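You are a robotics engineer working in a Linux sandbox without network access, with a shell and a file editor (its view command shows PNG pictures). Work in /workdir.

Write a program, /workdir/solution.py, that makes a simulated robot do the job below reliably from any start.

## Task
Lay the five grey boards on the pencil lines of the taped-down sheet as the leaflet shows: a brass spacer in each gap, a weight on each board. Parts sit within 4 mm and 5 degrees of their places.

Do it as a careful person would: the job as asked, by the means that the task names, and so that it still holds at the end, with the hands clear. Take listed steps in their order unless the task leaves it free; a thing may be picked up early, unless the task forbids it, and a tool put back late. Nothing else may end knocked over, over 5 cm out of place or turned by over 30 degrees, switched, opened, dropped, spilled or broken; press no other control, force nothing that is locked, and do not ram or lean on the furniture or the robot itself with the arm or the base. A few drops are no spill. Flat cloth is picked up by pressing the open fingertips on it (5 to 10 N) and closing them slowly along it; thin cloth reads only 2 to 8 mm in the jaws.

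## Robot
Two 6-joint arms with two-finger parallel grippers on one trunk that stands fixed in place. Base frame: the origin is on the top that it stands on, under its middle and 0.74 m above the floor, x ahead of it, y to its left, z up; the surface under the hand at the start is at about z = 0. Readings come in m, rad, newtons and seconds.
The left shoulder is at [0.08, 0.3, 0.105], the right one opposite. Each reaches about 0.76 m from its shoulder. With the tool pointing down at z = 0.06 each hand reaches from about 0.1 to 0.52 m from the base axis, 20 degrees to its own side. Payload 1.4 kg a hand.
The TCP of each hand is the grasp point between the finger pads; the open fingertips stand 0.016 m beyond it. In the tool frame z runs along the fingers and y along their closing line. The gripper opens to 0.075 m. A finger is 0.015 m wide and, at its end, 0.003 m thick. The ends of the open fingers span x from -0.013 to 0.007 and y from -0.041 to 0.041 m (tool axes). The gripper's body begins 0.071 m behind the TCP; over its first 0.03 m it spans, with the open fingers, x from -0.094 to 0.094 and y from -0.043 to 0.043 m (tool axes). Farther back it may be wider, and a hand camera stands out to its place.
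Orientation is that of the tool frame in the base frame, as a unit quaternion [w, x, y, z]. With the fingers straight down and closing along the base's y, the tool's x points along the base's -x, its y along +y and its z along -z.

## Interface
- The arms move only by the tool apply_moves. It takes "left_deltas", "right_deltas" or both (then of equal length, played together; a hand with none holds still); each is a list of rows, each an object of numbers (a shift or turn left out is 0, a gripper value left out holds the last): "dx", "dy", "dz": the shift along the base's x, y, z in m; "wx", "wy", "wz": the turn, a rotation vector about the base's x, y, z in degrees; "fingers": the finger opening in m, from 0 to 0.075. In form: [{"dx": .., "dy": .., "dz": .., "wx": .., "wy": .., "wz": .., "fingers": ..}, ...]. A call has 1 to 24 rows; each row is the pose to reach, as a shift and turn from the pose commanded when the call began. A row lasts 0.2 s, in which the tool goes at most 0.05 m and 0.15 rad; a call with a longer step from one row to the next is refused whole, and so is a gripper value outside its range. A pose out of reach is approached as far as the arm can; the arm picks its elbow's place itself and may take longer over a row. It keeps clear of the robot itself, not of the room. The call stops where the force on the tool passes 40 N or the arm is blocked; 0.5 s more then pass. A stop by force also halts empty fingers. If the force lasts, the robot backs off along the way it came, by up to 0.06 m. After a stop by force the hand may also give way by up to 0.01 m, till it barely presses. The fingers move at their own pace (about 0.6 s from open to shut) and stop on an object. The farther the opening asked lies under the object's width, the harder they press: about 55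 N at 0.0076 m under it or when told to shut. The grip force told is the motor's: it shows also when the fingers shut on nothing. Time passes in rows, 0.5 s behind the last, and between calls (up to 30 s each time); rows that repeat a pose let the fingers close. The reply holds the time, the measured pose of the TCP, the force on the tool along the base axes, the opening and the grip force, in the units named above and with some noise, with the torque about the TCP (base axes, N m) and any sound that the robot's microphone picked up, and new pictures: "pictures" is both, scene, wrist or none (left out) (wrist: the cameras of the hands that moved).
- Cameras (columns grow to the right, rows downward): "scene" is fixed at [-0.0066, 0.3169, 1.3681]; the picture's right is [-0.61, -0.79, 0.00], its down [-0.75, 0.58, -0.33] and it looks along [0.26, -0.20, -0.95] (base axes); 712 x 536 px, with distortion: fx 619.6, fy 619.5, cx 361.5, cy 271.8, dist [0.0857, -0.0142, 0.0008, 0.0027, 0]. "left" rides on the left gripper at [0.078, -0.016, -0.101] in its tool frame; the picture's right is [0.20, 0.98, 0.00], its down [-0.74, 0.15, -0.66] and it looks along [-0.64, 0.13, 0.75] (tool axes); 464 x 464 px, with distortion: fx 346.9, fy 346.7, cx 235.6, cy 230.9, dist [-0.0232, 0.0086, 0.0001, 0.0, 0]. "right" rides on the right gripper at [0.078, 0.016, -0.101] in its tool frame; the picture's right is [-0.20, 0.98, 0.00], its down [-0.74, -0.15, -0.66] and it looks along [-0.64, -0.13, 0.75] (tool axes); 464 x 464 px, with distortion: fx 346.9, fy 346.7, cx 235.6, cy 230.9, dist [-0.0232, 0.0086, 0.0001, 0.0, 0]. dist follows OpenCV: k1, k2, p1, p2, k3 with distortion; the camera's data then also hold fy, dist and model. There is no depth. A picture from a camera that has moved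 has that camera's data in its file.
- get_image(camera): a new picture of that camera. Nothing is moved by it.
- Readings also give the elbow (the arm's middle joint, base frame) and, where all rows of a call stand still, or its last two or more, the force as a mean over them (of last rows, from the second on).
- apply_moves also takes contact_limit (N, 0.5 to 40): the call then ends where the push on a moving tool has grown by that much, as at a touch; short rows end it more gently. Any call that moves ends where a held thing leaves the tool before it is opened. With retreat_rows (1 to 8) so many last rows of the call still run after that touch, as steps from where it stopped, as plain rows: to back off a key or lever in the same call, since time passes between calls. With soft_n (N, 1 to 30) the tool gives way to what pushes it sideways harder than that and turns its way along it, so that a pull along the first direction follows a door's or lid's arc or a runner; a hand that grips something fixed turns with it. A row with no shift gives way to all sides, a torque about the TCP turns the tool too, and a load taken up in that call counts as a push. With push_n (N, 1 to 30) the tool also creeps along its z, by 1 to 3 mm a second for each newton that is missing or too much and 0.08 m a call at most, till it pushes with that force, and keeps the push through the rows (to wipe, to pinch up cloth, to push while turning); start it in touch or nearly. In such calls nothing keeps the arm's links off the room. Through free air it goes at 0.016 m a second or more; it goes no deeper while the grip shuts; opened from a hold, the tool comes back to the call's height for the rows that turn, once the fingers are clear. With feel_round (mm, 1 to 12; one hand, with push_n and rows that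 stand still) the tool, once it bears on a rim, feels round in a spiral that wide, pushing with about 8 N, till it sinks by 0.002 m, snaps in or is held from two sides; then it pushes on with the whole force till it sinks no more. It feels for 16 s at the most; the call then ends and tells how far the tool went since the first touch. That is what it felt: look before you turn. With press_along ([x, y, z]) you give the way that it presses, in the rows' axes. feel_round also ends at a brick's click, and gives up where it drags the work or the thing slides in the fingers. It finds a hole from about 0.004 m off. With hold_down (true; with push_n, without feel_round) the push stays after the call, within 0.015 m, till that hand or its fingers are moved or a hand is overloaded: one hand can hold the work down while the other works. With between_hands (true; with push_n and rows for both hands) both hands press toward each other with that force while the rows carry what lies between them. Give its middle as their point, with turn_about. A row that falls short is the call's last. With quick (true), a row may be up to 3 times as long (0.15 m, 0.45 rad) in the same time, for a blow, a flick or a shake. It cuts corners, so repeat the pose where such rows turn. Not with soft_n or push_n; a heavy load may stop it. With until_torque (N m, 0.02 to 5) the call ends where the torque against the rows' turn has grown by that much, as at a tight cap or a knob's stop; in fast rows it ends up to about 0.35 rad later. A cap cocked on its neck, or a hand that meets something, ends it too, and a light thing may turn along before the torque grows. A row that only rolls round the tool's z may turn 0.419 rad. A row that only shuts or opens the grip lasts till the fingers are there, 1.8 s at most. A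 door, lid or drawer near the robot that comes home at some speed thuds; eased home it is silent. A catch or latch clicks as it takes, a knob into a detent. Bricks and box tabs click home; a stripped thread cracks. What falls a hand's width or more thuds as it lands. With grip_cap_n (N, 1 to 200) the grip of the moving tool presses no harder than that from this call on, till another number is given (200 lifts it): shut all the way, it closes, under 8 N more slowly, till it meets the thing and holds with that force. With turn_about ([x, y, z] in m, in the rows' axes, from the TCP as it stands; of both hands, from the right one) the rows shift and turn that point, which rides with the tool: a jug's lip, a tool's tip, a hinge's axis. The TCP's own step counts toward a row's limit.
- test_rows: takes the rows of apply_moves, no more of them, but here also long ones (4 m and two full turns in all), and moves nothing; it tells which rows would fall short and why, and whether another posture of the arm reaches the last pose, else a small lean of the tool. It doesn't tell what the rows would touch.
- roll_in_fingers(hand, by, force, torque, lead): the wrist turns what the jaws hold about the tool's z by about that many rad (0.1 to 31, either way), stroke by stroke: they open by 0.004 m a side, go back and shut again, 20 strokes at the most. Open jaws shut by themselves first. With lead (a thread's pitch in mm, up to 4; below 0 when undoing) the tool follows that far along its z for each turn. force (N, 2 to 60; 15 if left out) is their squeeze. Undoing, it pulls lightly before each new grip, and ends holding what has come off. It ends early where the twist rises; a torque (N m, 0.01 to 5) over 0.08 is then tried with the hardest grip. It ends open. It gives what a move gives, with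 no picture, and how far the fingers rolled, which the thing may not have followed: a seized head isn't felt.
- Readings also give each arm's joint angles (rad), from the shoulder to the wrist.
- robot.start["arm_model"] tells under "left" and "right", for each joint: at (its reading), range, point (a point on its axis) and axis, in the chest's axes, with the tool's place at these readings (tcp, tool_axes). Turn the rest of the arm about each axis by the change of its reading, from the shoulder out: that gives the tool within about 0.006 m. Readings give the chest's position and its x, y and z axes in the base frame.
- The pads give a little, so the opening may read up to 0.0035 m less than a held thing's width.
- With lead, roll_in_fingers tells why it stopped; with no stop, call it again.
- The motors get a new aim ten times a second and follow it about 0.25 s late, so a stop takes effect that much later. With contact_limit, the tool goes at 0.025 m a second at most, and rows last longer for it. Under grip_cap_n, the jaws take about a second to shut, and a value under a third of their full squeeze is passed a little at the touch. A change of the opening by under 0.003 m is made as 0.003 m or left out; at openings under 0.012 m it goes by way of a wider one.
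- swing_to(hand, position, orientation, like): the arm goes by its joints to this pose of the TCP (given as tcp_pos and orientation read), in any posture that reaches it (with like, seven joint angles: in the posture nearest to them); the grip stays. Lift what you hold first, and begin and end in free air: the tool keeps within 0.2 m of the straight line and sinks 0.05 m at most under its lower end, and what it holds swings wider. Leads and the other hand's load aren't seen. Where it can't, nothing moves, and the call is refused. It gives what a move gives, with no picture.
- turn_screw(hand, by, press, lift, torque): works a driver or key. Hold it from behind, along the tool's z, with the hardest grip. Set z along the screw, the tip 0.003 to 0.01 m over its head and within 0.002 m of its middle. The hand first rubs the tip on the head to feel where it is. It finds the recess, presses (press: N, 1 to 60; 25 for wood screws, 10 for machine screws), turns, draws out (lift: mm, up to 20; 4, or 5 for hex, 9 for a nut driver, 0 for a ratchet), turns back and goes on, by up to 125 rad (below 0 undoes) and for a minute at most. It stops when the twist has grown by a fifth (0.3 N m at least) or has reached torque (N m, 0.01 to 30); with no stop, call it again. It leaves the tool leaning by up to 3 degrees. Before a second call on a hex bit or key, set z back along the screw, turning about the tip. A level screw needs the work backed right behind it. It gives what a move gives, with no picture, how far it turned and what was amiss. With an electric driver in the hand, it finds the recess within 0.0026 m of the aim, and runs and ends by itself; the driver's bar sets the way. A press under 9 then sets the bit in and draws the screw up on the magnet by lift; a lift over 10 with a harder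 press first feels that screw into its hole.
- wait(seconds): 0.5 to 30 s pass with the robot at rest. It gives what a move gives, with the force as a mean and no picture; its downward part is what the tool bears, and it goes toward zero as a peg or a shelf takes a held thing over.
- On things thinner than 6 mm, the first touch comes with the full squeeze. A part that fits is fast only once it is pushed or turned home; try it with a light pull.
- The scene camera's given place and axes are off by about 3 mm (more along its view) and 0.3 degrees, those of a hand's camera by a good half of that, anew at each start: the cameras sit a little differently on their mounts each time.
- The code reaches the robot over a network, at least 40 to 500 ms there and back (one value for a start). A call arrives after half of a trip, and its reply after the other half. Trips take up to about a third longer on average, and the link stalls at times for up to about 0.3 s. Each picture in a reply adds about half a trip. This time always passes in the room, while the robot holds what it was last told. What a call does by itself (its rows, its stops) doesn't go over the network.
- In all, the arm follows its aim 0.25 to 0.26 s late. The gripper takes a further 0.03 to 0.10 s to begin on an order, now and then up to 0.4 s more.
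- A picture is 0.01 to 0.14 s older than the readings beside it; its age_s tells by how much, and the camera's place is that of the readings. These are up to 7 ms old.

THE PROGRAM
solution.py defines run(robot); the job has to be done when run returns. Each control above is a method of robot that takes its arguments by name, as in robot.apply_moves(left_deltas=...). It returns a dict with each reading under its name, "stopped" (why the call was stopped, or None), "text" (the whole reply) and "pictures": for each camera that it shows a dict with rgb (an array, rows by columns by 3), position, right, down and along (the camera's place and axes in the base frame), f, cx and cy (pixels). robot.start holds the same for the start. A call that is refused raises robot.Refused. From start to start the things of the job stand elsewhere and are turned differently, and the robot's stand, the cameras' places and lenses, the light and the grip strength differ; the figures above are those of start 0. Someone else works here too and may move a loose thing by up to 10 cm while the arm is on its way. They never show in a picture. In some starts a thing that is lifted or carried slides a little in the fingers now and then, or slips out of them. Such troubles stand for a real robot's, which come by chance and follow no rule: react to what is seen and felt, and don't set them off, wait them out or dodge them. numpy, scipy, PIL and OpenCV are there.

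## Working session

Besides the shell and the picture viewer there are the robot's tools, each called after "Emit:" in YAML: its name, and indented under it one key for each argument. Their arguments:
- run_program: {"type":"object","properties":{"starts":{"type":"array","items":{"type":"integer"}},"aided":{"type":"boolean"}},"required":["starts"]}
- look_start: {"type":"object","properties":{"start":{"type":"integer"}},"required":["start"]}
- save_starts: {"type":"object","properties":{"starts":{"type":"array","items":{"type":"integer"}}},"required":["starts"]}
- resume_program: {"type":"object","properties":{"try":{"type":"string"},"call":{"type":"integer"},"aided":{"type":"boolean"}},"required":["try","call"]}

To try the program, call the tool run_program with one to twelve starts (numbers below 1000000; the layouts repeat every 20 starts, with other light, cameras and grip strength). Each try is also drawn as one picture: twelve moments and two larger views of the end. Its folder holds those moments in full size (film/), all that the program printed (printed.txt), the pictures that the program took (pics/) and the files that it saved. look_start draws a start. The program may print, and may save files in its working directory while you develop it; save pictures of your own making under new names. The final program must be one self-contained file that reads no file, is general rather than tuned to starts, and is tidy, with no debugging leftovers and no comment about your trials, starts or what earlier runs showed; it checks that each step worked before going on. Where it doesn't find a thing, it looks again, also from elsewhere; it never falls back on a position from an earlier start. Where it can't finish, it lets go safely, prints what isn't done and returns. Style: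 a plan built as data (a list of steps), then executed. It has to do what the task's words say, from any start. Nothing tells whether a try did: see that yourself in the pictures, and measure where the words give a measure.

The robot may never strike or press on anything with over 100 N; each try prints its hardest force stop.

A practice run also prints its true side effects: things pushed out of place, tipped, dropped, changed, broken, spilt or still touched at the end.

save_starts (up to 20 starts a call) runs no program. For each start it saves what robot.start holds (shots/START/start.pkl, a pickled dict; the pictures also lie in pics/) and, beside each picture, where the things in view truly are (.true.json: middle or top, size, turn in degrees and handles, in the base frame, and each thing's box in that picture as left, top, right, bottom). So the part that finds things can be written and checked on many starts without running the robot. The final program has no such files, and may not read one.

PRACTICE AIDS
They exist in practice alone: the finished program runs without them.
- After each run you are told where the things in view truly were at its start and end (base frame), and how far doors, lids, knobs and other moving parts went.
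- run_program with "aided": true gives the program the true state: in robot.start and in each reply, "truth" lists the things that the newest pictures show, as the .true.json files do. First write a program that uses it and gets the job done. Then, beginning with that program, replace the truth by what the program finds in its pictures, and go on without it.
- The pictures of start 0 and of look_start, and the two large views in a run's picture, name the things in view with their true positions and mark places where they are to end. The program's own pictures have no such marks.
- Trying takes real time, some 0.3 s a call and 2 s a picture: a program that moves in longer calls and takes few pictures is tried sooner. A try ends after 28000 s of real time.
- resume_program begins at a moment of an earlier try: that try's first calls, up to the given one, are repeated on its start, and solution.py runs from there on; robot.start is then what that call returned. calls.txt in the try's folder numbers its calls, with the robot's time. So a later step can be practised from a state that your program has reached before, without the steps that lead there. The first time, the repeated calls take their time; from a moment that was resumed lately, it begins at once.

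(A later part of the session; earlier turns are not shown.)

View /workdir/v/a.png

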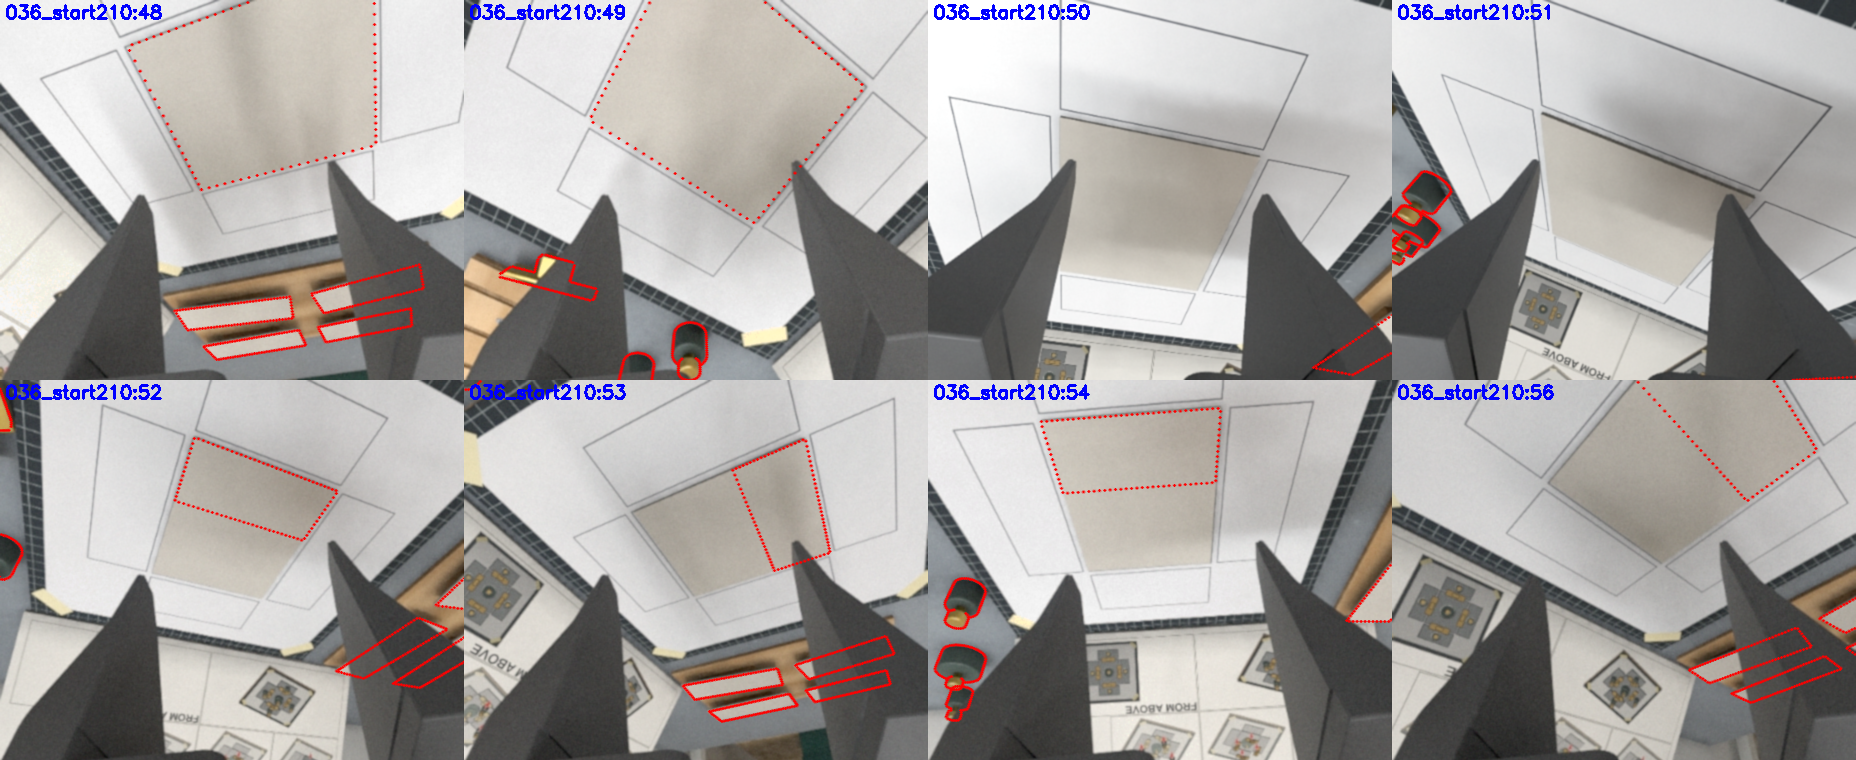

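```bash
cd /workdir && cat src/p4_view.py src/p5_things.py
```

```text
# ---------------------------------------------------------------- pictures

BLOWN = 248  # a pixel's value above this may have been cut off
TABLE_TONE = np.array([0.508, 0.53, 0.546])  # the table's colour against the paper's


def sample(image, pixels):
    """Values of an image at fractional pixel positions (column, row)."""
    where = [pixels[..., 1], pixels[..., 0]]
    if image.ndim == 3:
        return np.stack([sample(image[..., i], pixels) for i in range(image.shape[2])], -1)
    return ndimage.map_coordinates(image, where, order=1, mode="nearest", output=np.float32)


def balanced(rgb, white):
    """Colours against the paper's; a channel that is blown out is made up from the others."""
    blown, rgb = rgb > BLOWN, rgb.astype(np.float32) / np.float32(white)
    rgb = np.where(blown, rgb.max(2, keepdims=True), rgb)
    red, green, blue = np.moveaxis(rgb, 2, 0)
    rgb[..., 0] = np.maximum(red, blown[..., 0] * np.minimum(2 * green - blue, 1.09 * green))
    return rgb


def materials(rgb):
    """Which pixels show which material, judged by their colour against the paper's."""
    red, green, blue = np.moveaxis(np.log(cv2.GaussianBlur(rgb, (0, 0), 1.1) + 0.02), 2, 0)
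    warm, tint = red - blue, green - (red + blue) / 2
    brass = tint > np.maximum(0.125, 0.035 + 0.15 * warm)
    iron = (tint > 0.038) & (warm < np.interp(green, [-1.5, -1], [0.45, 0.15])) & (green < -0.8)
    return {"brass": brass & ~iron, "iron": iron,
            "card": (warm > 0.095) & (warm < 0.27) & (np.abs(tint - 0.015) < 0.03),
            "wood": (warm > 0.35) & ~brass,
            "table": (warm < -0.025) & (tint < 0.035) & (green > -1.15)}


def disc(radius):
    return cv2.getStructuringElement(cv2.MORPH_ELLIPSE, (2 * radius + 1,) * 2)


def seams(shade):
    """The pixels along thin dark lines, as where one board lies on another."""
    dips = cv2.morphologyEx(cv2.GaussianBlur(shade, (0, 0), 0.8), cv2.MORPH_BLACKHAT, disc(3))
    labels = ndimage.label(dips > 0.022, np.ones((3, 3)))[0]
    return ndimage.binary_dilation((labels > 0) & (np.bincount(labels.ravel())[labels] > 12))


class View:
    """A picture with the true pose of its camera, which may be off by about `doubt`.

    `free` marks the pixels that are not blocked, at first by the hulls of the hand.
    """

    def __init__(self, picture, camera, white=None, hand=(), doubt=2 * MM):
        self.picture, self.camera, self.doubt = picture, camera, doubt
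        rgb = balanced(picture["rgb"], BLOWN if white is None else white)
        self.smooth, self.stuff = cv2.GaussianBlur(rgb, (0, 0), 0.6), materials(rgb)
        self.shade = np.log(cv2.GaussianBlur(rgb.mean(2), (0, 0), 0.7) + 0.02)
        self.stuff["card"] &= ~seams(self.shade)
        self.glare = picture["rgb"][..., :2].min(2) > BLOWN
        self.free = np.pad(~self.shadow(hand, 4)[2:-2, 2:-2], 2)

    def but(self, **changes):
        view = copy.copy(self)
        view.__dict__.update(changes)
        return view

    def past(self, things):
        """The view without what these things cover."""
        hulls = [hull for thing in things for hull in thing.hulls()]
        return self.but(free=self.free & ~self.shadow(hulls, 3))

    @property
    def place(self):
        return self.camera[:3, 3]

    def pixels_for(self, size, point):
        return size * self.picture["f"] / length(point - self.place)

    def local(self, points):
        return (points - self.place) @ self.camera[:3, :3]

    def project(self, points):
        local, lens = self.local(points), self.picture
        x, y = np.moveaxis(np.clip(local[..., :2] / np.maximum(local[..., 2:], 1e-4), -2, 2), -1, 0)
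        k1, k2, p1, p2, k3 = lens["dist"]
        r2 = np.minimum(x * x + y * y, 1.5)
        scale = 1 + r2 * (k1 + r2 * (k2 + r2 * k3))
        return np.stack([
            (x * scale + 2 * p1 * x * y + p2 * (r2 + 2 * x * x)) * lens["f"] + lens["cx"],
            (y * scale + 2 * p2 * x * y + p1 * (r2 + 2 * y * y)) * lens["fy"] + lens["cy"]], -1)

    def slopes(self, points, normals, pivot):
        """How far points move along picture directions as their thing turns and shifts."""
        local = self.local(points)
        inward = -(normals * local[:, :2]).sum(1) / local[:, 2]
        pull = np.c_[normals, inward] * self.picture["f"] / local[:, 2:] @ self.camera[:3, :3].T
        return np.hstack([np.cross(points - pivot, pull), pull])

    def shadow(self, hulls, grow=0):
        """The pixels that convex hulls cover."""
        mask = np.zeros(self.shade.shape, np.uint8)
        for hull in hulls:
            if self.local(hull)[:, 2].max() > 0:
                outline = cv2.convexHull(self.project(hull).astype(np.float32))
                cv2.fillConvexPoly(mask, np.rint(outline * 16).astype(np.int32), 1, shift=4)
        return (cv2.dilate if grow > 0 else cv2.erode)(mask, disc(abs(grow))) > 0

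    @staticmethod
    def on(mask, pixels):
        """A mask's values at pixel positions; outside the picture, those of its rim."""
        column, row = np.moveaxis(np.rint(pixels).astype(int), -1, 0)
        return mask[np.clip(row, 0, mask.shape[0] - 1), np.clip(column, 0, mask.shape[1] - 1)]

    def shows(self, points, mask=True):
        """Whether points lie on free pixels, or on those free pixels that a mask marks."""
        return self.on(self.free & mask, self.project(points))


def hand_view(arm):
    picture = arm.robot.get_image(camera=arm.name)["pictures"][arm.name]
    arm.note(camera_pose(picture) @ inverse(arm.nominal_mount))
    tool, reach = arm.tool, arm.side * (arm.width / 2 + np.array([-0.034, 0.03]))
    hulls = [*finger_hulls(arm.width), grid([-0.02, 0.008], reach, [-0.074, -0.063]),
             grid([-0.094, 0.004], [-0.048, 0.048], [-0.1, -0.071])]
    return View(picture, tool @ arm.mount(), arm.white, [carried(tool, hull) for hull in hulls])


def arm_hulls(arm):
    """Rough hulls round the links and the hand of an arm."""
    places = np.vstack([0 * X, forward(arm.side, arm.joints)[1][1:5]]) + arm.foot[:3, 3]
    ball = 0.042 * unit(grid(*[(-1, 0, 1)] * 3))
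    hand = carried(arm.tool, HAND_BALLS[:, :3] * [1, arm.side, 1])[:, None] + 0.5 * ball
    return [*(np.vstack([a + ball, b + ball]) for a, b in zip(places, places[1:])),
            np.vstack(hand), *(carried(arm.tool, hull) for hull in finger_hulls(arm.width))]


def scene_view(arms, white=None):
    picture = arms[0].robot.get_image(camera="scene")["pictures"]["scene"]
    hulls = [hull for arm in arms for hull in arm_hulls(arm)]
    return View(picture, camera_pose(picture), white, hulls, 5 * MM)


def paper_white(views, sheet):
    """The paper's colour in one camera's views; where it is blown out, the table's tells it."""
    spots = grid(np.arange(-0.35, 0.16, 0.01), np.arange(-0.35, 0.35, 0.01), [0])
    points, out = carried(sheet, spots), np.abs(spots).max(1)
    colours = np.array([sample(view.picture["rgb"], view.project(points)) for view in views])
    shown = np.array([view.shows(points) for view in views])
    paper = np.vstack([colours[shown & (out < 0.125)], [200] * 3])
    white = np.median(paper[paper.sum(1) >= np.percentile(paper.sum(1), 60)], axis=0)
    red, green, blue = np.moveaxis(colours / white, -1, 0)
    table = shown & (out > MAT / 2 + 0.01) & (green > 0.4) & (green < 0.8) & (red < 1.08 * blue)
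    if white.max() < BLOWN or not table.any():
        return white
    return np.median(colours[table], axis=0) / TABLE_TONE


def refine(start, measure, spread, reaches):
    """Fit a pose to picture measurements, which are sought less and less far from it.

    `spread` tells how far the pose may well be turned and shifted, and goes on for any further
    unknowns. `measure(pose, reach, *further)` gives slopes, misses and weights.
    """
    change, hold = np.zeros(len(spread)), 1 / np.asarray(spread) ** 2
    for reach in reaches:
        slopes, misses, weights = measure(nudged(start, change[:6]), reach, *change[6:])
        change += np.linalg.solve(slopes.T * weights @ slopes + np.diag(hold),
                                  slopes.T * weights @ misses - hold * change)
    return nudged(start, change[:6]), change[6:]


def edge_points(corners, spacing, spare=0.05):
    """Points along the sides of a polygon, and the direction of their side."""
    points, ways = [], []
    for a, b in zip(corners, np.roll(corners, -1, axis=0)):
        count = max(int(length(b - a) / spacing), 2)
        points.append(a + np.linspace(spare, 1 - spare, count)[:, None] * (b - a))
        ways.append(np.tile(unit(b - a), (count, 1)))
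    return np.vstack(points), np.vstack(ways)


def rectangle(x, y, z=0.0):
    return np.array([[-x, -y, 2 * z], [x, -y, 2 * z], [x, y, 2 * z], [-x, y, 2 * z]]) / 2


def across(view, points, ways):
    """Pixels of edge points, with unit vectors along and across the edge in the picture."""
    pixels = view.project(points)
    along = unit(view.project(points + MM * ways) - pixels)
    return pixels, along, along[:, ::-1] * [1, -1]


# ---------------------------------------------------------------- the sheet

FLOOR_SIZE, WALL_HEIGHT, GAP, BOARD = (0.13, 0.11), 0.05, 0.006, 0.0023
PENCIL = 0.5 * MM


def sheet_marks():
    """Points on the pencil lines and on the paper's rim, and the directions of their lines."""
    x, y = FLOOR_SIZE
    out = GAP + WALL_HEIGHT / 2
    outlines = [(0, 0, x, y)]
    outlines += [(0, sign * (y / 2 + out), x, WALL_HEIGHT) for sign in (-1, 1)]
    outlines += [(sign * (x / 2 + out), 0, WALL_HEIGHT, y) for sign in (-1, 1)]
    lines = [edge_points(rectangle(a + PENCIL, b + PENCIL) + [u, v, 0], 0.003)
             for u, v, a, b in outlines]
    lines.append(edge_points(rectangle(PAPER, PAPER), 0.004, 0.12))
    return [np.vstack(column) for column in zip(*lines)]


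LINE_POINTS, LINE_WAYS = sheet_marks()
ON_RIM = np.abs(LINE_POINTS).max(1) > PAPER / 2 - MM


def find_sheet(view):
    """The rough pose of the white sheet on its dark mat, or None."""
    step = 0.003
    xs, ys = np.arange(-0.1, 0.8, step), np.arange(-0.65, 0.65, step)
    pixels = view.project(grid(xs, ys, [SHEET_HEIGHT])).reshape(len(xs), len(ys), 2)
    seen = view.on(view.free, pixels).astype(np.float32)
    layers = np.dstack([sample(view.shade, pixels) * seen, seen])
    offsets = grid(*[np.arange(-76, 77) * step] * 2, [0])

    def under(band):
        """The mean shade under a band round each spot, and the share of the band that is seen."""
        sums = cv2.filter2D(layers, -1, (band / band.sum()).astype(np.float32),
                            borderType=cv2.BORDER_CONSTANT)
        return sums[..., 0] / np.maximum(sums[..., 1], 0.01), sums[..., 1]

    best = (0.55, None)
    for yaw in np.arange(-45, 45) * DEG:
        ring = np.abs(offsets @ about(Z, yaw)).max(1).reshape(153, 153)
        paper, share = under(np.abs(ring - PAPER / 2 + 0.006) < 0.006)
        mat, _ = under((ring > PAPER / 2) & (ring < MAT / 2 - 0.003))
        score = (paper - mat) * np.sqrt(share.clip(0)) * (share > 0.35)
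        i, j = np.unravel_index(score.argmax(), score.shape)
        if score[i, j] > best[0]:
            best = score[i, j], pose(about(Z, yaw), [xs[i], ys[j], SHEET_HEIGHT])
    return best[1]


def line_misses(view, sheet, reach):
    """For the pencil lines in a view: slopes, misses in pixels, and where a line was found."""
    points, offsets = carried(sheet, LINE_POINTS), np.arange(-reach - 3, reach + 3.1, 0.5)
    pixels, along, normals = across(view, points, LINE_WAYS @ sheet[:3, :3].T)
    scan = pixels[:, None] + offsets[:, None] * normals[:, None]
    profile = np.mean([sample(view.shade, scan + k * along[:, None]) for k in range(-2, 3)], 0)
    light = np.exp(2 * (profile[ON_RIM] - profile[ON_RIM].max(1, keepdims=True)))
    profile[ON_RIM] = -0.6 * np.gradient(light, axis=1)  # so the rim's step makes a dip, too
    free = ndimage.minimum_filter1d(view.on(view.free, scan), 13, axis=1)[:, 6:-6]
    sides = np.minimum(profile[:, :-12], profile[:, 12:])
    bare = np.abs(profile[:, :-12] - profile[:, 12:]) < 0.1
    dark = (sides - profile[:, 6:-6]) * (free & bare)
    best, rows = dark.argmax(1), np.arange(len(points))
    window = best[:, None] + np.arange(13)
    core = sides[rows, best, None] - 0.3 * dark[rows, best, None] - profile[rows[:, None], window]
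    core = np.maximum(core, 0)
    misses = (core * offsets[window]).sum(1) / (core.sum(1) + 1e-9)
    return view.slopes(points, normals, sheet[:3, 3]), misses, dark[rows, best] > 0.03


def fit_lines(view, guesses):
    """The pose at which the bare sheet's rim and pencil lines appear in a view, or None."""
    def field(marks, shown):
        """For each pixel: whether it could show a mark, and the distance and way to the nearest."""
        away = ndimage.distance_transform_edt(~marks)
        return np.dstack([shown, away, *np.gradient(-cv2.GaussianBlur(away, (0, 0), 1))[::-1]])

    shade = view.shade - np.percentile(view.shade, 90)
    ground = cv2.morphologyEx(shade, cv2.MORPH_CLOSE, np.ones((7, 7)))
    paper = ndimage.binary_erosion((ground > -0.7) & view.free, np.ones((7, 7)))
    pencil = field(paper & (ground - shade > 0.06), paper & ~view.glare)
    rim = field((shade > -0.45) & (ndimage.minimum_filter(shade * view.free, 5) < -0.9), view.free)
    on_rim = ON_RIM[::3, None]

    def probe(sheet):
        points = carried(sheet, LINE_POINTS[::3])
        pixels = view.project(points)
        return points, *np.where(on_rim, sample(rim, pixels), sample(pencil, pixels)).T

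    def roughly(sheet, reach):
        points, shown, misses, *ways = probe(sheet)
        weights = shown / (1 + (misses / reach) ** 2) ** 2 / reach ** 2
        return view.slopes(points, np.transpose(ways), sheet[:3, 3]), misses, weights

    def agreement(sheet):
        _, shown, misses, *_ = probe(sheet)
        return shown @ (np.exp(-misses ** 2 / 2) - 0.4)

    def finely(sheet, reach):
        slopes, misses, found = line_misses(view, sheet, max(reach, 1))
        return slopes, misses, 10 * found / (1 + (misses / reach) ** 2)

    spread = [0.06] * 3 + [0.03] * 3
    reaches = (20, 12, 8, 5, 4, 3, 2, 2, 1.5)
    tries = [refine(guess, roughly, spread, reaches)[0] for guess in guesses]
    sheet = refine(max(tries, key=agreement), finely, spread, (2, 1, 1, 0.5, 0.5))[0]
    slopes, misses, found = line_misses(view, sheet, 1)
    matched = found & (np.abs(misses) < 0.5)
    points = carried(sheet, LINE_POINTS)
    due = np.where(ON_RIM, view.shows(points), view.shows(points, ~view.glare)) | matched
    doubt = np.linalg.inv(slopes.T * matched @ slopes + np.eye(6)).diagonal()[:3].sum() ** 0.5
    return sheet if matched.sum() > 0.65 * due.sum() and doubt < 0.16 * DEG else None


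# ---------------------------------------------------------------- the things

@dataclass(eq=False)
class Kind:
    """A sort of thing: its shape, and the poses in which it may rest over a spot of the table."""
    name: str
    solids: list
    mass: float
    rests: list
    symmetries: np.ndarray
< truncated lines 317-413 >
...  order = cv2.convexHull(pixels.astype(np.float32), returnPoints=False).ravel()
        order = np.r_[order, order[0]]
        sides = np.diff(pixels[order], axis=0)
        rims.append((solid, corners[order], pixels[order], unit(sides)[:, ::-1] * [1, -1],
                     np.r_[0, np.cumsum(length(sides))]))
    lowest = HOLDER_HEIGHT if kind is FLOOR and not by_face(kind, frame) else -np.inf
    for solid, corners, pixels, normals, run in (rim for rim in rims if rim[0].stuff):
        stations = np.linspace(0, run[-1], int(np.clip(run[-1] / spacing, 16, 90)), endpoint=False)
        stations += stations[1] / 2
        normals = normals[np.clip(np.searchsorted(run, stations) - 1, 0, len(normals) - 1)]
        points = np.stack([np.interp(stations, run, column) for column in corners.T], -1)
        points += solid.bevel * normals @ view.camera[:3, :2].T
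        spots, shown = view.project(points), points[:, 2] > lowest
        for other, _, rim, outward, _ in rims:
            if other is not solid and other.stuff != "iron":
                beyond = ((spots[:, None] - rim[:-1]) * outward).sum(-1).max(1)
                shown &= beyond > view.pixels_for(other.bevel, frame[:3, 3]) - 0.1
        found.setdefault(solid.stuff, []).append(np.c_[points, normals][shown])
    return {stuff: np.vstack(rows) for stuff, rows in found.items()}


def seek_edges(view, stuff, pixels, normals, reach, innermost):
    """How far out along the normals a stuff ends, whether it does, and where that can be seen."""
    offsets = np.arange(-reach - 4, reach + 4.1, 0.5 if reach < 5 else 1.0)
    scan = pixels[:, None] + offsets[:, None] * normals[:, None]
    span, rows = round(3 / (offsets[1] - offsets[0])), np.arange(len(pixels))
    free = ndimage.minimum_filter1d(view.on(view.free, scan), span + 1, axis=1)
    inside = np.cumsum(view.on(view.stuff[stuff], scan), axis=1) / span
    fall = np.zeros(inside.shape)
    fall[:, span:-span] = 2 * inside[:, span:-span] - inside[:, :-2 * span] - inside[:, 2 * span:]
    best = (fall * free - 0.4 * np.abs(offsets) / (reach + 4)).argmax(1)
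    found, seen = (fall * free)[rows, best] > 0.45, free[:, len(offsets) // 2]
    if reach >= 5:
        return offsets[best] + 0.5, found, seen
    along = normals[:, None, ::-1] * [1, -1]
    colours = np.mean([sample(view.smooth, scan + k * along) for k in (-1.2, 0, 1.2)], axis=0)
    change = length(ndimage.gaussian_filter1d(colours, 1.2, axis=1, order=1, mode="nearest"))
    change *= np.abs(offsets - offsets[best, None]) < (5 if innermost else 3)
    if innermost:
        crest = (change >= ndimage.maximum_filter1d(change, 3, axis=1)) & (change > 0.013)
        best, found = crest.argmax(1), found & crest.any(1)
    else:
        best = change.argmax(1)
    best = np.clip(best, 1, len(offsets) - 2)
    before, top, after = (change[rows, best + k] for k in (-1, 0, 1))
    fine = np.clip(0.5 * (after - before) / (2 * top - before - after + 1e-9), -1, 1)
    return offsets[best] + 0.5 * fine, found, seen


def outline_misses(view, kind, frame, reach, pivot):
    """For a thing's outline in a view: slopes, misses in pixels, found and seen."""
    parts = []
    for stuff, rows in outline(view, kind, frame).items():
        points, normals = rows[:, :3], rows[:, 3:]
        edges = seek_edges(view, stuff, view.project(points), normals, reach, by_face(kind, frame))
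        parts.append((view.slopes(points, normals, pivot), *edges))
    return [np.concatenate(column) for column in zip(*parts)]


def trusted(misses, found, reach):
    """Weights for misses that were sought so many pixels far; large ones count little."""
    scale = max(0.4 * reach, 0.8)
    return found / (1 + (misses / scale) ** 2) ** 2 / scale ** 2 / 2


def fit(thing, views, spread, reach=0.012, pivot=None):
    """Where a thing's outline fits views best, and the share of it that they bear out.

    It is sought up to `reach` away, and each view may be shifted by about its doubt.
    """
    start = shift(thing.pose[:3, 3] if pivot is None else pivot)
    body = inverse(start) @ thing.pose

    def misses_in(frame, radius, offsets):
        for view, offset in zip(views, np.reshape(offsets, (-1, 3))):
            pixels, moved = max(view.pixels_for(radius, frame[:3, 3]), 2.0), shift(offset) @ frame
            misses = outline_misses(view, thing.kind, moved @ body, round(pixels), moved[:3, 3])
            yield pixels, *misses

    def measure(frame, radius, *offsets):
        parts = []
        for own, result in zip(np.eye(len(views)), misses_in(frame, radius, offsets)):
            pixels, slopes, misses, found, _ = result
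            parts.append((np.hstack([slopes, np.kron(own, slopes[:, 3:])]), misses,
                          trusted(misses, found, pixels)))
        return [np.concatenate(column) for column in zip(*parts)]

    radii = [reach * share for share in (1, 1, 0.7, 0.5, 0.3, 0.2, 0.1)] + [0, 0]
    doubts = np.repeat([view.doubt for view in views], 3)
    frame, offsets = refine(start, measure, np.r_[spread, doubts], radii)
    borne, in_sight = 0, 0.1
    for view, (_, _, misses, found, seen) in zip(views, misses_in(frame, 0, offsets)):
        scale = 0.9 + view.pixels_for(0.5 * MM, frame[:3, 3])
        borne += (found * seen * np.exp(-(misses / scale) ** 2 / 2)).mean()
        in_sight += seen.mean()
    return frame @ body, borne / in_sight


def rest_spread(thing, height=0.004):
    """How far a thing that was roughly found may be turned and shifted."""
    tilt = 0.3 if thing.kind is SPACER or thing.fallen else 0.03
    return np.array([tilt, tilt, 0.3, 0.02, 0.02, 0.008 if thing.fallen else height])


def unblocked(room, views, thing):
    """The views without what covers a thing, or would merge with it from behind."""
    def hinders(view, other):
        if other.flat or thing.flat:
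            return not other.flat
        nearer = length(other.middle - view.place) < length(thing.middle - view.place)
        return nearer or other.kind.stuff in [solid.stuff for solid in thing.kind.solids]

    others = [other for other in room.things if other is not thing]
    return [view.past([other for other in others if hinders(view, other)]) for view in views]


def best_views(room, views, thing, count=3):
    """The nearest views that show most of a thing."""
    core = carried(thing.pose, thing.kind.core)
    views = unblocked(room, [view for view in views if view.shows(core).mean() > 0.4], thing)
    views.sort(key=lambda view: -view.shows(core).mean() / length(view.place - thing.middle))
    return [view for view in views[:count] if view.shows(core).mean() > 0.4]


def covered(views, kind, points):
    """The share of some points on which a view shows a kind's stuff, summed over views."""
    return sum(view.shows(points, view.stuff[kind.stuff]).mean(-1) for view in views)


def lacking(kind, things):
    return sum(thing.kind is kind for thing in things) < NUMBERS[kind]


def likest(family, frame, views, others):
    """The thing of a family that fits best about a pose, and how well.

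    In doubt it is of a kind that the other things lack, and else a wall is short.
    """
    tries = []
    for kind in family:
        thing = Thing(kind, frame)
        thing.pose, borne = fit(thing, views, rest_spread(thing))
        favour = 0.15 * lacking(kind, others) - 0.05 * (kind is LONG_WALL)
        tries.append((borne + favour, thing, borne))
    return max(tries, key=lambda entry: entry[0])[1:]


def identify(room, family, spot, views):
    """The thing of a family that best explains the views near a spot, and how well it does."""
    span = 0.012 if family[0].stuff != "card" else 0.036
    base = spot * [1, 1, 0] + room.ground(spot) * Z
    shifts = pose(place=base + grid(*[np.linspace(-span, span, 7)] * 2, [0]))
    yaws = pose(about(Z, np.arange(0, 360, 15) * DEG))
    tries = []
    for kind in family:
        rests = kind.rests[1:] if kind.stuff == "card" and base[2] else kind.rests
        for rank, rest in enumerate(rests):
            turns = yaws[:1 if kind.solids[0].round else 12] if rest[2, 2] > 0.999 else yaws
            frames = shifts[:, None] @ turns @ rest
            shares = covered(views, kind, carried(frames, kind.core))
            shares -= length(frames[..., :2, 3] - spot[:2])
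            if kind.stuff == "card":
                shares -= 0.7 * covered(views, kind, carried(frames, 1.5 * kind.core))
            for column in np.argsort(-shares.max(0))[:2]:
                guess = Thing(kind, frames[shares[:, column].argmax(), column])
                frame, borne = fit(guess, views, rest_spread(guess))
                tries.append((frame, borne - 0.03 * (rank > 0)))
    return likest(family, max(tries, key=lambda entry: entry[1])[0], views, room.things)


def identify_fallen(room, family, spot, views):
    """Likewise for a wall that lies anyhow; it has to explain card that nothing known explains."""
    bare = [view.past(room.things) for view in views]
    places = spot * [1, 1, 0] + grid(*[np.linspace(-0.066, 0.066, 12)] * 2, [0])
    grounds = np.unique(room.ground(places))
    yaws, tries = pose(about(Z, np.arange(0, 360, 15) * DEG)), []
    for kind, (lean, height), ground in itertools.product(family, WALL_LEANS, grounds):
        rest = resting(kind.solids, turn(lean), ground + height)
        frames = shift(places)[:, None] @ yaws[:24 if lean.any() else 12] @ rest
        cores = carried(frames, kind.core)
        shares = (covered(views, kind, cores) + covered(bare, kind, cores)
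                  - covered(bare, kind, carried(frames, 1.5 * kind.core)))
        for column in np.argsort(-shares.max(0))[:2]:
            guess = Thing(kind, frames[shares[:, column].argmax(), column], fallen=True)
            guess.pose, borne = fit(guess, views, rest_spread(guess))
            new = covered(bare, kind, carried(guess.pose, kind.core)) > 0.15 * len(views)
            tries.append((guess, borne * new - 0.15 / len(views)))
    return max(tries, key=lambda entry: entry[1])


def detect(room, family, views, spots, method=identify):
    """Add to the room the things of a family that views show near some spots."""
    kind = family[0]
    xs, ys = (np.arange(column.min() - 0.04, column.max() + 0.04, 0.004) for column in spots.T[:2])
    points = grid(xs, ys, [0]).reshape(len(xs), len(ys), 3)
    wanted = KDTree(spots).query(points)[0] < 0.045
    points[..., 2] = room.ground(points) + carried(kind.rests[0], kind.core.mean(0))[2]
    votes, voters = np.zeros(points.shape[:2]), np.full(points.shape[:2], 3.0)
    for view in views:
        view = view.past([thing for thing in room.things
                          if thing.kind.stuff == kind.stuff or not thing.flat])
        pixels = view.project(points)
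        say = view.on(view.free, pixels) / length(points - view.place) ** 2
        votes += say * view.on(view.stuff[kind.stuff], pixels)
        voters += say
    votes = wanted * ndimage.gaussian_filter(votes / voters, 3 if kind.stuff == "card" else 1.2)
    for _ in range(16):
        peak = np.unravel_index(votes.argmax(), votes.shape)
        if votes[peak] < 0.3:
            break
        spot = points[peak]
        votes[length(points - spot) < (0.045 if kind.stuff == "card" else 0.022)] = 0
        near = [view for view in views if view.shows(spot, view.stuff[kind.stuff])]
        near = best_views(room, near, Thing(kind, shift(spot * [1, 1, 0]) @ kind.rests[0]))
        if not near:
            continue
        thing, borne = method(room, family, spot, near)
        if borne > (0.6 if kind.stuff == "card" else 0.52) and admit(room, thing):
            for solid in thing.kind.solids:
                votes[solid.distance(carried(inverse(thing.pose), points)) < 0.012] = 0


def overlap(thing, other):
    """The share of a thing that lies in another one, or close by it if they are of one stuff."""
    core = carried(inverse(other.pose) @ thing.pose, thing.kind.core)
    away = np.min([solid.distance(core) for solid in other.kind.solids], axis=0)
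    return (away < (0.008 if thing.kind.stuff == other.kind.stuff else 0)).mean()


def admit(room, thing):
    """Add a thing to the room if it can be where it seems to be; tells whether it can.

    A fallen wall may lie on other boards. A loose one that it wholly covers is that wall itself.
    """
    x, y, _ = carried(inverse(room.sheet), thing.middle)
    rivals = [other for other in room.things if not thing.fallen or other.kind.stuff != "card"]
    if x < TABLE_NEAR or y > TABLE_LEFT or any(overlap(thing, other) > 0.3 for other in rivals):
        return False
    room.things = [other for other in room.things if other.laid or overlap(other, thing) < 0.9]
    room.things.append(thing)
    return True


def take_stock(room, views, spots):
    """Bring the room's things up to date with views of the region round some spots.

    A laid part that seems to have moved is only marked, to be measured closely.
    """
    for thing in list(room.things):
        near, others = best_views(room, views, thing), set(room.things) - {thing}
        if not near or length(spots - thing.middle * [1, 1, 0]).min() > 0.04:
            continue
        frame, borne = fit(thing, near, rest_spread(thing, 0.002) / 2, 0.008)
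        if thing.laid:
            corners = thing.kind.solids[0].corners * (not thing.kind.solids[0].round)
            moved = length((carried(frame, corners) - carried(thing.pose, corners))[:, :2]).max()
            thing.laid = thing.measured = borne > 0.45 and moved < 1.8 * MM
        elif borne < 0.5 or (thing.kind in WALLS
                             and likest(WALLS, frame, near, others)[0].kind is not thing.kind):
            room.things.remove(thing)
        else:
            thing.pose, thing.measured = frame, False
    for family in 2 * FAMILIES:  # what is found at first explains what hides the rest
        detect(room, family, views, spots)
    if missing := [kind for kind in WALLS if lacking(kind, room.things)]:
        detect(room, missing, views, spots, identify_fallen)
    for thing in room.things:
        local = carried(inverse(thing.pose), room.unseen)
        room.clear_away(thing.kind.solids[0].distance(local) < 0.035)
    for view in views:
        carve(room, view)


def carve(room, view):
    """Mark as free the space through which a view shows the table or something low on it."""
    parts = view.stuff["wood"] | view.stuff["brass"] | view.stuff["iron"]
    parts = ndimage.binary_dilation(parts, iterations=3)
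    hulls = [carried(room.sheet, rectangle(MAT, MAT))]
    hulls += [hull for thing in room.things for hull in thing.hulls() if hull[:, 2].max() < 0.06]
    low = view.stuff["table"] | parts | view.shadow(hulls, 4)
    low = (cv2.medianBlur(low.astype(np.uint8), 3) > 0) & view.free
    cells = room.unseen
    inside = view.on(ndimage.distance_transform_edt(low), view.project(cells))
    room.clear_away(inside > view.pixels_for(0.005 + view.doubt, cells))
```

```bash
cd /workdir && sed -n 1,112p src/p5_things.py; cat dl.py
```

```text
# ---------------------------------------------------------------- the things

@dataclass(eq=False)
class Kind:
    """A sort of thing: its shape, and the poses in which it may rest over a spot of the table."""
    name: str
    solids: list
    mass: float
    rests: list
    symmetries: np.ndarray

    @property
    def stuff(self):
        return self.solids[0].stuff

    @cached_property
    def core(self):
        """Points well inside the parts that are made of the thing's main stuff."""
        shares = grid(*[np.linspace(-0.4, 0.4, n) for n in (4, 3, 2)])
        return np.vstack([
            shares * solid.size * ([0.75, 0.75, 1] if solid.round else 1) + solid.corners.mean(0)
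            for solid in self.solids if solid.stuff == self.stuff])


@dataclass(eq=False)
class Thing:
    """`measured`: seen closely since it was last touched; `laid`: and found to lie well.

    A wall that has `fallen` may lean on anything or lie on other boards.
    """
    kind: Kind
    pose: np.ndarray
    fallen: bool = False
    laid: bool = False
    measured: bool = False

    @property
    def middle(self):
        return carried(self.pose, self.kind.core.mean(0))

    @property
    def flat(self):
        return self.kind.stuff == "card" and abs(self.pose[2, 2]) > 0.95 and not self.fallen

    def hulls(self, frame=np.eye(4)):
        return [carried(frame @ self.pose, solid.corners) for solid in self.kind.solids]


def resting(solids, rotation, height=0.0):
    """The pose in which a turned shape stands over the origin."""
    corners = np.vstack([solid.corners for solid in solids]) @ rotation.T
    middle = solids[0].corners.mean(0) @ rotation.T
    return pose(rotation, [-middle[0], -middle[1], height - corners[:, 2].min()])


def board_kind(name, x, y, rests):
    solids = [Solid((x, y, BOARD), -BOARD / 2, stuff="card")]
    return Kind(name, solids, 0.02, [resting(solids, *rest) for rest in rests],
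                pose(turn(np.pi * np.array([0 * X, X, Y, Z]))))


def weight_kind(name, diameter, mass):
    solids = [Solid((diameter, diameter, 0.0256), 0, True, "iron", 0.7 * MM),
              Solid((0.0177, 0.0177, 0.0089), 0.0346, True, "brass", 0.5 * MM),
              Solid((0.01, 0.01, 0.009), 0.0256, True)]
    return Kind(name, solids, mass, [resting(solids, about(X, tilt * DEG)) for tilt in (0, 90)],
                pose(about(Z, np.arange(0, 360, 10) * DEG)))


def spacer_kind():
    solids = [Solid((0.0257, 0.0113, 0.0187), 0.004, stuff="brass", bevel=1.2 * MM),
              Solid((0.07, 0.0218, 0.0023), 0.002, stuff="brass", bevel=0.8 * MM),
              Solid((0.07, 0.0054, 0.002), 0, stuff="brass")]
    leans = [0 * X, 0.5 * X, 0.3 * Y, 105 * DEG * X]
    return Kind("spacer", solids, 0.08, [resting(solids, turn(lean)) for lean in leans],
                pose(about(Z, np.array([0, np.pi]))))


FLAT, HOLDER_HEIGHT = np.eye(3), 0.025
FLOOR = board_kind("floor board", *FLOOR_SIZE, [(about(X, 90 * DEG), 0.006), (FLAT, 0)])
LONG_WALL = board_kind("long wall", FLOOR_SIZE[0], WALL_HEIGHT, [(FLAT, 0.02), (FLAT, 0)])
SHORT_WALL = board_kind("short wall", FLOOR_SIZE[1], WALL_HEIGHT, [(FLAT, 0.02), (FLAT, 0)])
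LARGE_WEIGHT = weight_kind("large weight", 0.0515, 0.43)
SMALL_WEIGHT = weight_kind("small weight", 0.0294, 0.16)
SPACER = spacer_kind()
WALLS = [LONG_WALL, SHORT_WALL]
WALL_LEANS = [(0 * X, height) for height in (BOARD, 0.012, 0.023)]
WALL_LEANS += [(lean * DEG, 0) for lean in (7 * Y, 15 * Y, 25 * Y, 25 * X, 50 * X, 72 * X)]
NUMBERS = {FLOOR: 1, LONG_WALL: 2, SHORT_WALL: 2, LARGE_WEIGHT: 1, SMALL_WEIGHT: 4, SPACER: 4}
FAMILIES = [[LARGE_WEIGHT, SMALL_WEIGHT], [SPACER], WALLS, [FLOOR]]


def by_face(kind, frame):
    """Whether a thing is known by one face alone: lying boards are, as their rims are dim."""
    return kind.stuff == "card" and abs(frame[2, 2]) > 0.3


def outline(view, kind, frame, spacing=5.0):
    """Points on a thing's outline in a view: for each stuff the points and outward normals."""
    rims, found = [], {}
    for solid in kind.solids:
        corners = solid.kernel
        if by_face(kind, frame):
            corners = corners[4:] if (view.place - frame[:3, 3]) @ frame[:3, 2] > 0 else corners[:4]
        corners = carried(frame, corners)
        pixels = view.project(corners)
        order = cv2.convexHull(pixels.astype(np.float32), returnPoints=False).ravel()
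        order = np.r_[order, order[0]]
        sides = np.diff(pixels[order], axis=0)
        rims.append((solid, corners[order], pixels[order], unit(sides)[:, ::-1] * [1, -1],
                     np.r_[0, np.cumsum(length(sides))]))
    lowest = HOLDER_HEIGHT if kind is FLOOR and not by_face(kind, frame) else -np.inf
import pickle,glob,json,time,sys
for _f in sorted(glob.glob('/workdir/src/p*.py')): exec(compile(open(_f).read(),_f,'exec'))
import lib0
from lib0 import sheetof
from plot import scatter
np.set_printoptions(precision=2,suppress=True,linewidth=170)
def alltruth(n):
    out=[]
    for f in glob.glob(f'/workdir/shots/{n%20}/pics/*.true.json'):
        for t in json.load(open(f))['things']:
            if not any(o['name']==t['name'] and length(np.array(o['centre'])-t['centre'])<0.004 for o in out): out.append(t)
    return out
SHEETS=[(.375,.06),(.375,.16),(.375,.16),(.375,.16),(.325,.01),(.375,.26),(.225,.16),(.325,.21),(.375,.06),(.375,.06),(.375,.01),(.375,.26),(.375,.06),(.375,.26),(.375,.16),(.375,.06),(.275,.11),(.275,.21),(.325,.06),(.375,.26)]
def toworld(sheet,n): return sheet@inverse(shift(*SHEETS[n%20],SHEET_HEIGHT))
def mkview(e,white=None):
    p=dict(e['picture'],rgb=cv2.imdecode(e['picture']['rgb'],1)); v=View(p,e['camera'],e['white'] if white is None else white,e['hand']); v.tag=e['tag']; v.name=e['name']; v.e=e; return v
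class FakeRobot:
    def __init__(s,n): s.start=pickle.load(open(f'/workdir/shots/{n%20}/start.pkl','rb'))
def mkarms(n,d=None):
    arms=[Arm(FakeRobot(n),k) for k in('left','right')]
    for a in arms:
        if d and a.name in d: a.errors=d[a.name]['errors']; a.nominal_mount=d[a.name]['mount']; a.white=d[a.name]['white']
    return arms
def loadrun(run):
    d=pickle.load(open(f'/workdir/runs/{run}/data.pkl','rb')); n=int(run.split('start')[1]); V=[]
    for e in d['views']:
        if e['tag']=='cal': continue
        v=mkview(e)
        if e['name']=='scene': v=mkview(e,paper_white(v,d['sheet'])); v.doubt=0.005
        V.append(v)
    W=toworld(d['sheet'],n); T=alltruth(n)
    for t in T: t['at']=carried(W,t['centre'])
    return d,V,T
def show(v,gamma=0.75): return (255*np.clip(v.smooth*0.9,0,1)**gamma).astype(np.uint8)
RUNS=[f'007_start{n}' for n in (0,1,3,5,10,11,12,13,16,18)]
KN={'grey floor board':FLOOR,'long wall board':LONG_WALL,'short wall board':SHORT_WALL,'brass spacer':SPACER,'large iron weight':LARGE_WEIGHT,'small iron weight':SMALL_WEIGHT}
KK={k.name:k for k in KN.values()}
def bbmid(th):
    c=np.vstack([s.corners for s in th.kind.solids]); return carried(th.pose,(c.min(0)+c.max(0))/2)
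def overlay(v,things,ctr=None,half=60,z=3,col=(255,0,0)):
    c=np.array([232,232.]) if ctr is None else v.project(ctr); x0,y0=(c-half).round()
    A=np.array([[z,0,(-x0+.5)*z-.5],[0,z,(-y0+.5)*z-.5]]); im=cv2.warpAffine(show(v),A,(int(2*half*z),)*2,flags=cv2.INTER_CUBIC)
    for th in things:
        for st,rows in outline(v,th.kind,th.pose,2).items():
            for u in v.project(rows[:,:3])@A[:,:2].T+A[:,2]: cv2.circle(im,tuple(np.rint(u*16).astype(int)),14,col,-1,cv2.LINE_AA,4)
    return im
def compare(things,T):
    used=set(); out=[]
    for t in T:
        if t['name'] not in KN: continue
        c=[th for th in things if th.kind is KN[t['name']] and length(bbmid(th)-t['at'])<0.03]
        if not c: out.append(f"MISS {t['name']} {t['centre']}"); continue
        th=c[0]; used.add(th); e=(bbmid(th)-t['at'])*1e3; tilt=np.degrees(np.arccos(min(1,abs(th.pose[2,2]) if th.kind.stuff=='card' else th.pose[2,2])))
        if length(e)>4 or abs(tilt-t['tilt'])>8: out.append(f"{th.kind.name} {e.round(1)} {round(tilt)} {t['tilt']}")
    for th in things:
        if th not in used: out.append(f"EXTRA {th.kind.name} {(th.middle*1e3).round()}")
    return '; '.join(out)
def heightmap(room,things=()):
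    h=np.zeros(ROOM_CELLS[:2]); ij=np.rint((room.unseen-ROOM_CORNER)/CELL).astype(int); np.maximum.at(h,(ij[:,0],ij[:,1]),room.unseen[:,2])
    im=cv2.applyColorMap(np.clip(h/0.3*255,0,255).astype(np.uint8),cv2.COLORMAP_TURBO)[::-1,::-1,::-1]; im=cv2.resize(im,None,fx=3,fy=3,interpolation=cv2.INTER_NEAREST).copy()
    px=lambda P:np.rint(np.c_[(ROOM_CELLS[1]-.5-(P[:,1]-ROOM_CORNER[1])/CELL)*3,(ROOM_CELLS[0]-.5-(P[:,0]-ROOM_CORNER[0])/CELL)*3]).astype(np.int32)
    cv2.polylines(im,[px(carried(room.sheet,rectangle(MAT,MAT)))],True,(255,255,255))
    for th in room.things: cv2.polylines(im,[cv2.convexHull(px(np.vstack(th.hulls())))],True,(255,255,0))
    return im
def runtruth(d,upto=10**9):
    out=[]
    for e in d['views'][:upto]:
        for t in e['truth'] or []:
            if not any(o['name']==t['name'] and length(np.array(o['centre'])-t['centre'])<0.004 for o in out): out.append(dict(t))
    return out
def firstsurvey(run):
    d=pickle.load(open(f'/workdir/runs/{run}/data.pkl','rb')); n=int(run.split('start')[1]); E=d['views']
    i0=max(i for i,e in enumerate(E) if e['tag']=='calibrate')+1; i1=i0+1
    while i1<len(E) and E[i1]['tag']=='look_round': i1+=1
    sc=mkview(E[i0]); sc=mkview(E[i0],paper_white(sc,d['sheet'])); sc.doubt=0.005
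    T=runtruth(d,i1); W=toworld(d['sheet'],n)
    for t in T: t['at']=carried(W,t['centre'])
    V=[mkview(e) for e in E[i0+1:i1]]
    for i,v in enumerate(V): v.index=i0+1+i
    return d,sc,V,T
_D={}
def data(run):
    import os,gzip; f=f'/workdir/runs/{run}/data.pkl'
    if run not in _D: _D[run]=pickle.load(open(f,'rb') if os.path.exists(f) else gzip.open(f[:-8]+'small.gz'))
    return _D[run]
def rview(run,i):
    d=data(run); e=d['views'][i]; v=mkview(e); v.index=i; v.run=run
    if 'drift' in e: v.camera=inverse(e['drift'])@v.camera
    v.W=toworld(d['sheet'],int(run.split('start')[1])); return v
def truething(v,kind,near):
    c=[t for t in v.e['truth'] if KN.get(t['name']) is kind]
    if not c: return None
    t=min(c,key=lambda t:length(carried(v.W,t['centre'])-near)); at=carried(v.W,t['centre'])
    if length(at-near)>0.03: return None
    R=v.W[:3,:3]@about(Z,(t['yaw']+90)*DEG)
    if kind is FLOOR and t['tilt']>60: R=R@about(X,90*DEG)
    th=Thing(kind,pose(R)); th.pose[:3,3]+=at-bbmid(th); th.t=t; return th
def jobat(run,call):
    """offline job restored at the checkpoint nearest to a call"""
    d=data(run); n=int(run.split('start')[1]); k=min(d['points'],key=lambda c:abs(c-call)); p=pickle.loads(d['points'][k]); job=Job(FakeRobot(n))
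    for a,e,(pic,free) in zip(job.arms,p['arms'],p['sights']):
        a.__dict__.update(e); a.sight=View(dict(pic,rgb=np.zeros((464,464,3),np.uint8)),np.eye(4)); a.sight.free=np.unpackbits(free)[:464*464].reshape(464,464)>0
    job.room=Room(p['sheet'],job.arms,p['white']); job.room.full=np.unpackbits(p['full'])[:job.room.full.size].reshape(ROOM_CELLS)>0
    job.room.things=[Thing(KK[nm],e[0],*([False]*(len(e)==3)+e[1:])) for nm,*e in p['things']]; job.layout=Layout(p['sheet']); job.layout.parts={PLAN[k]:job.room.things[i] for k,i in p['parts'].items()}
    return job
def listing(room): return '; '.join('%s %s t%.0f'%(t.kind.name[0]+t.kind.name.split()[-1][:2],(t.middle*1e3).round(),np.arccos(min(1,abs(t.pose[2,2])))/DEG) for t in room.things)
```

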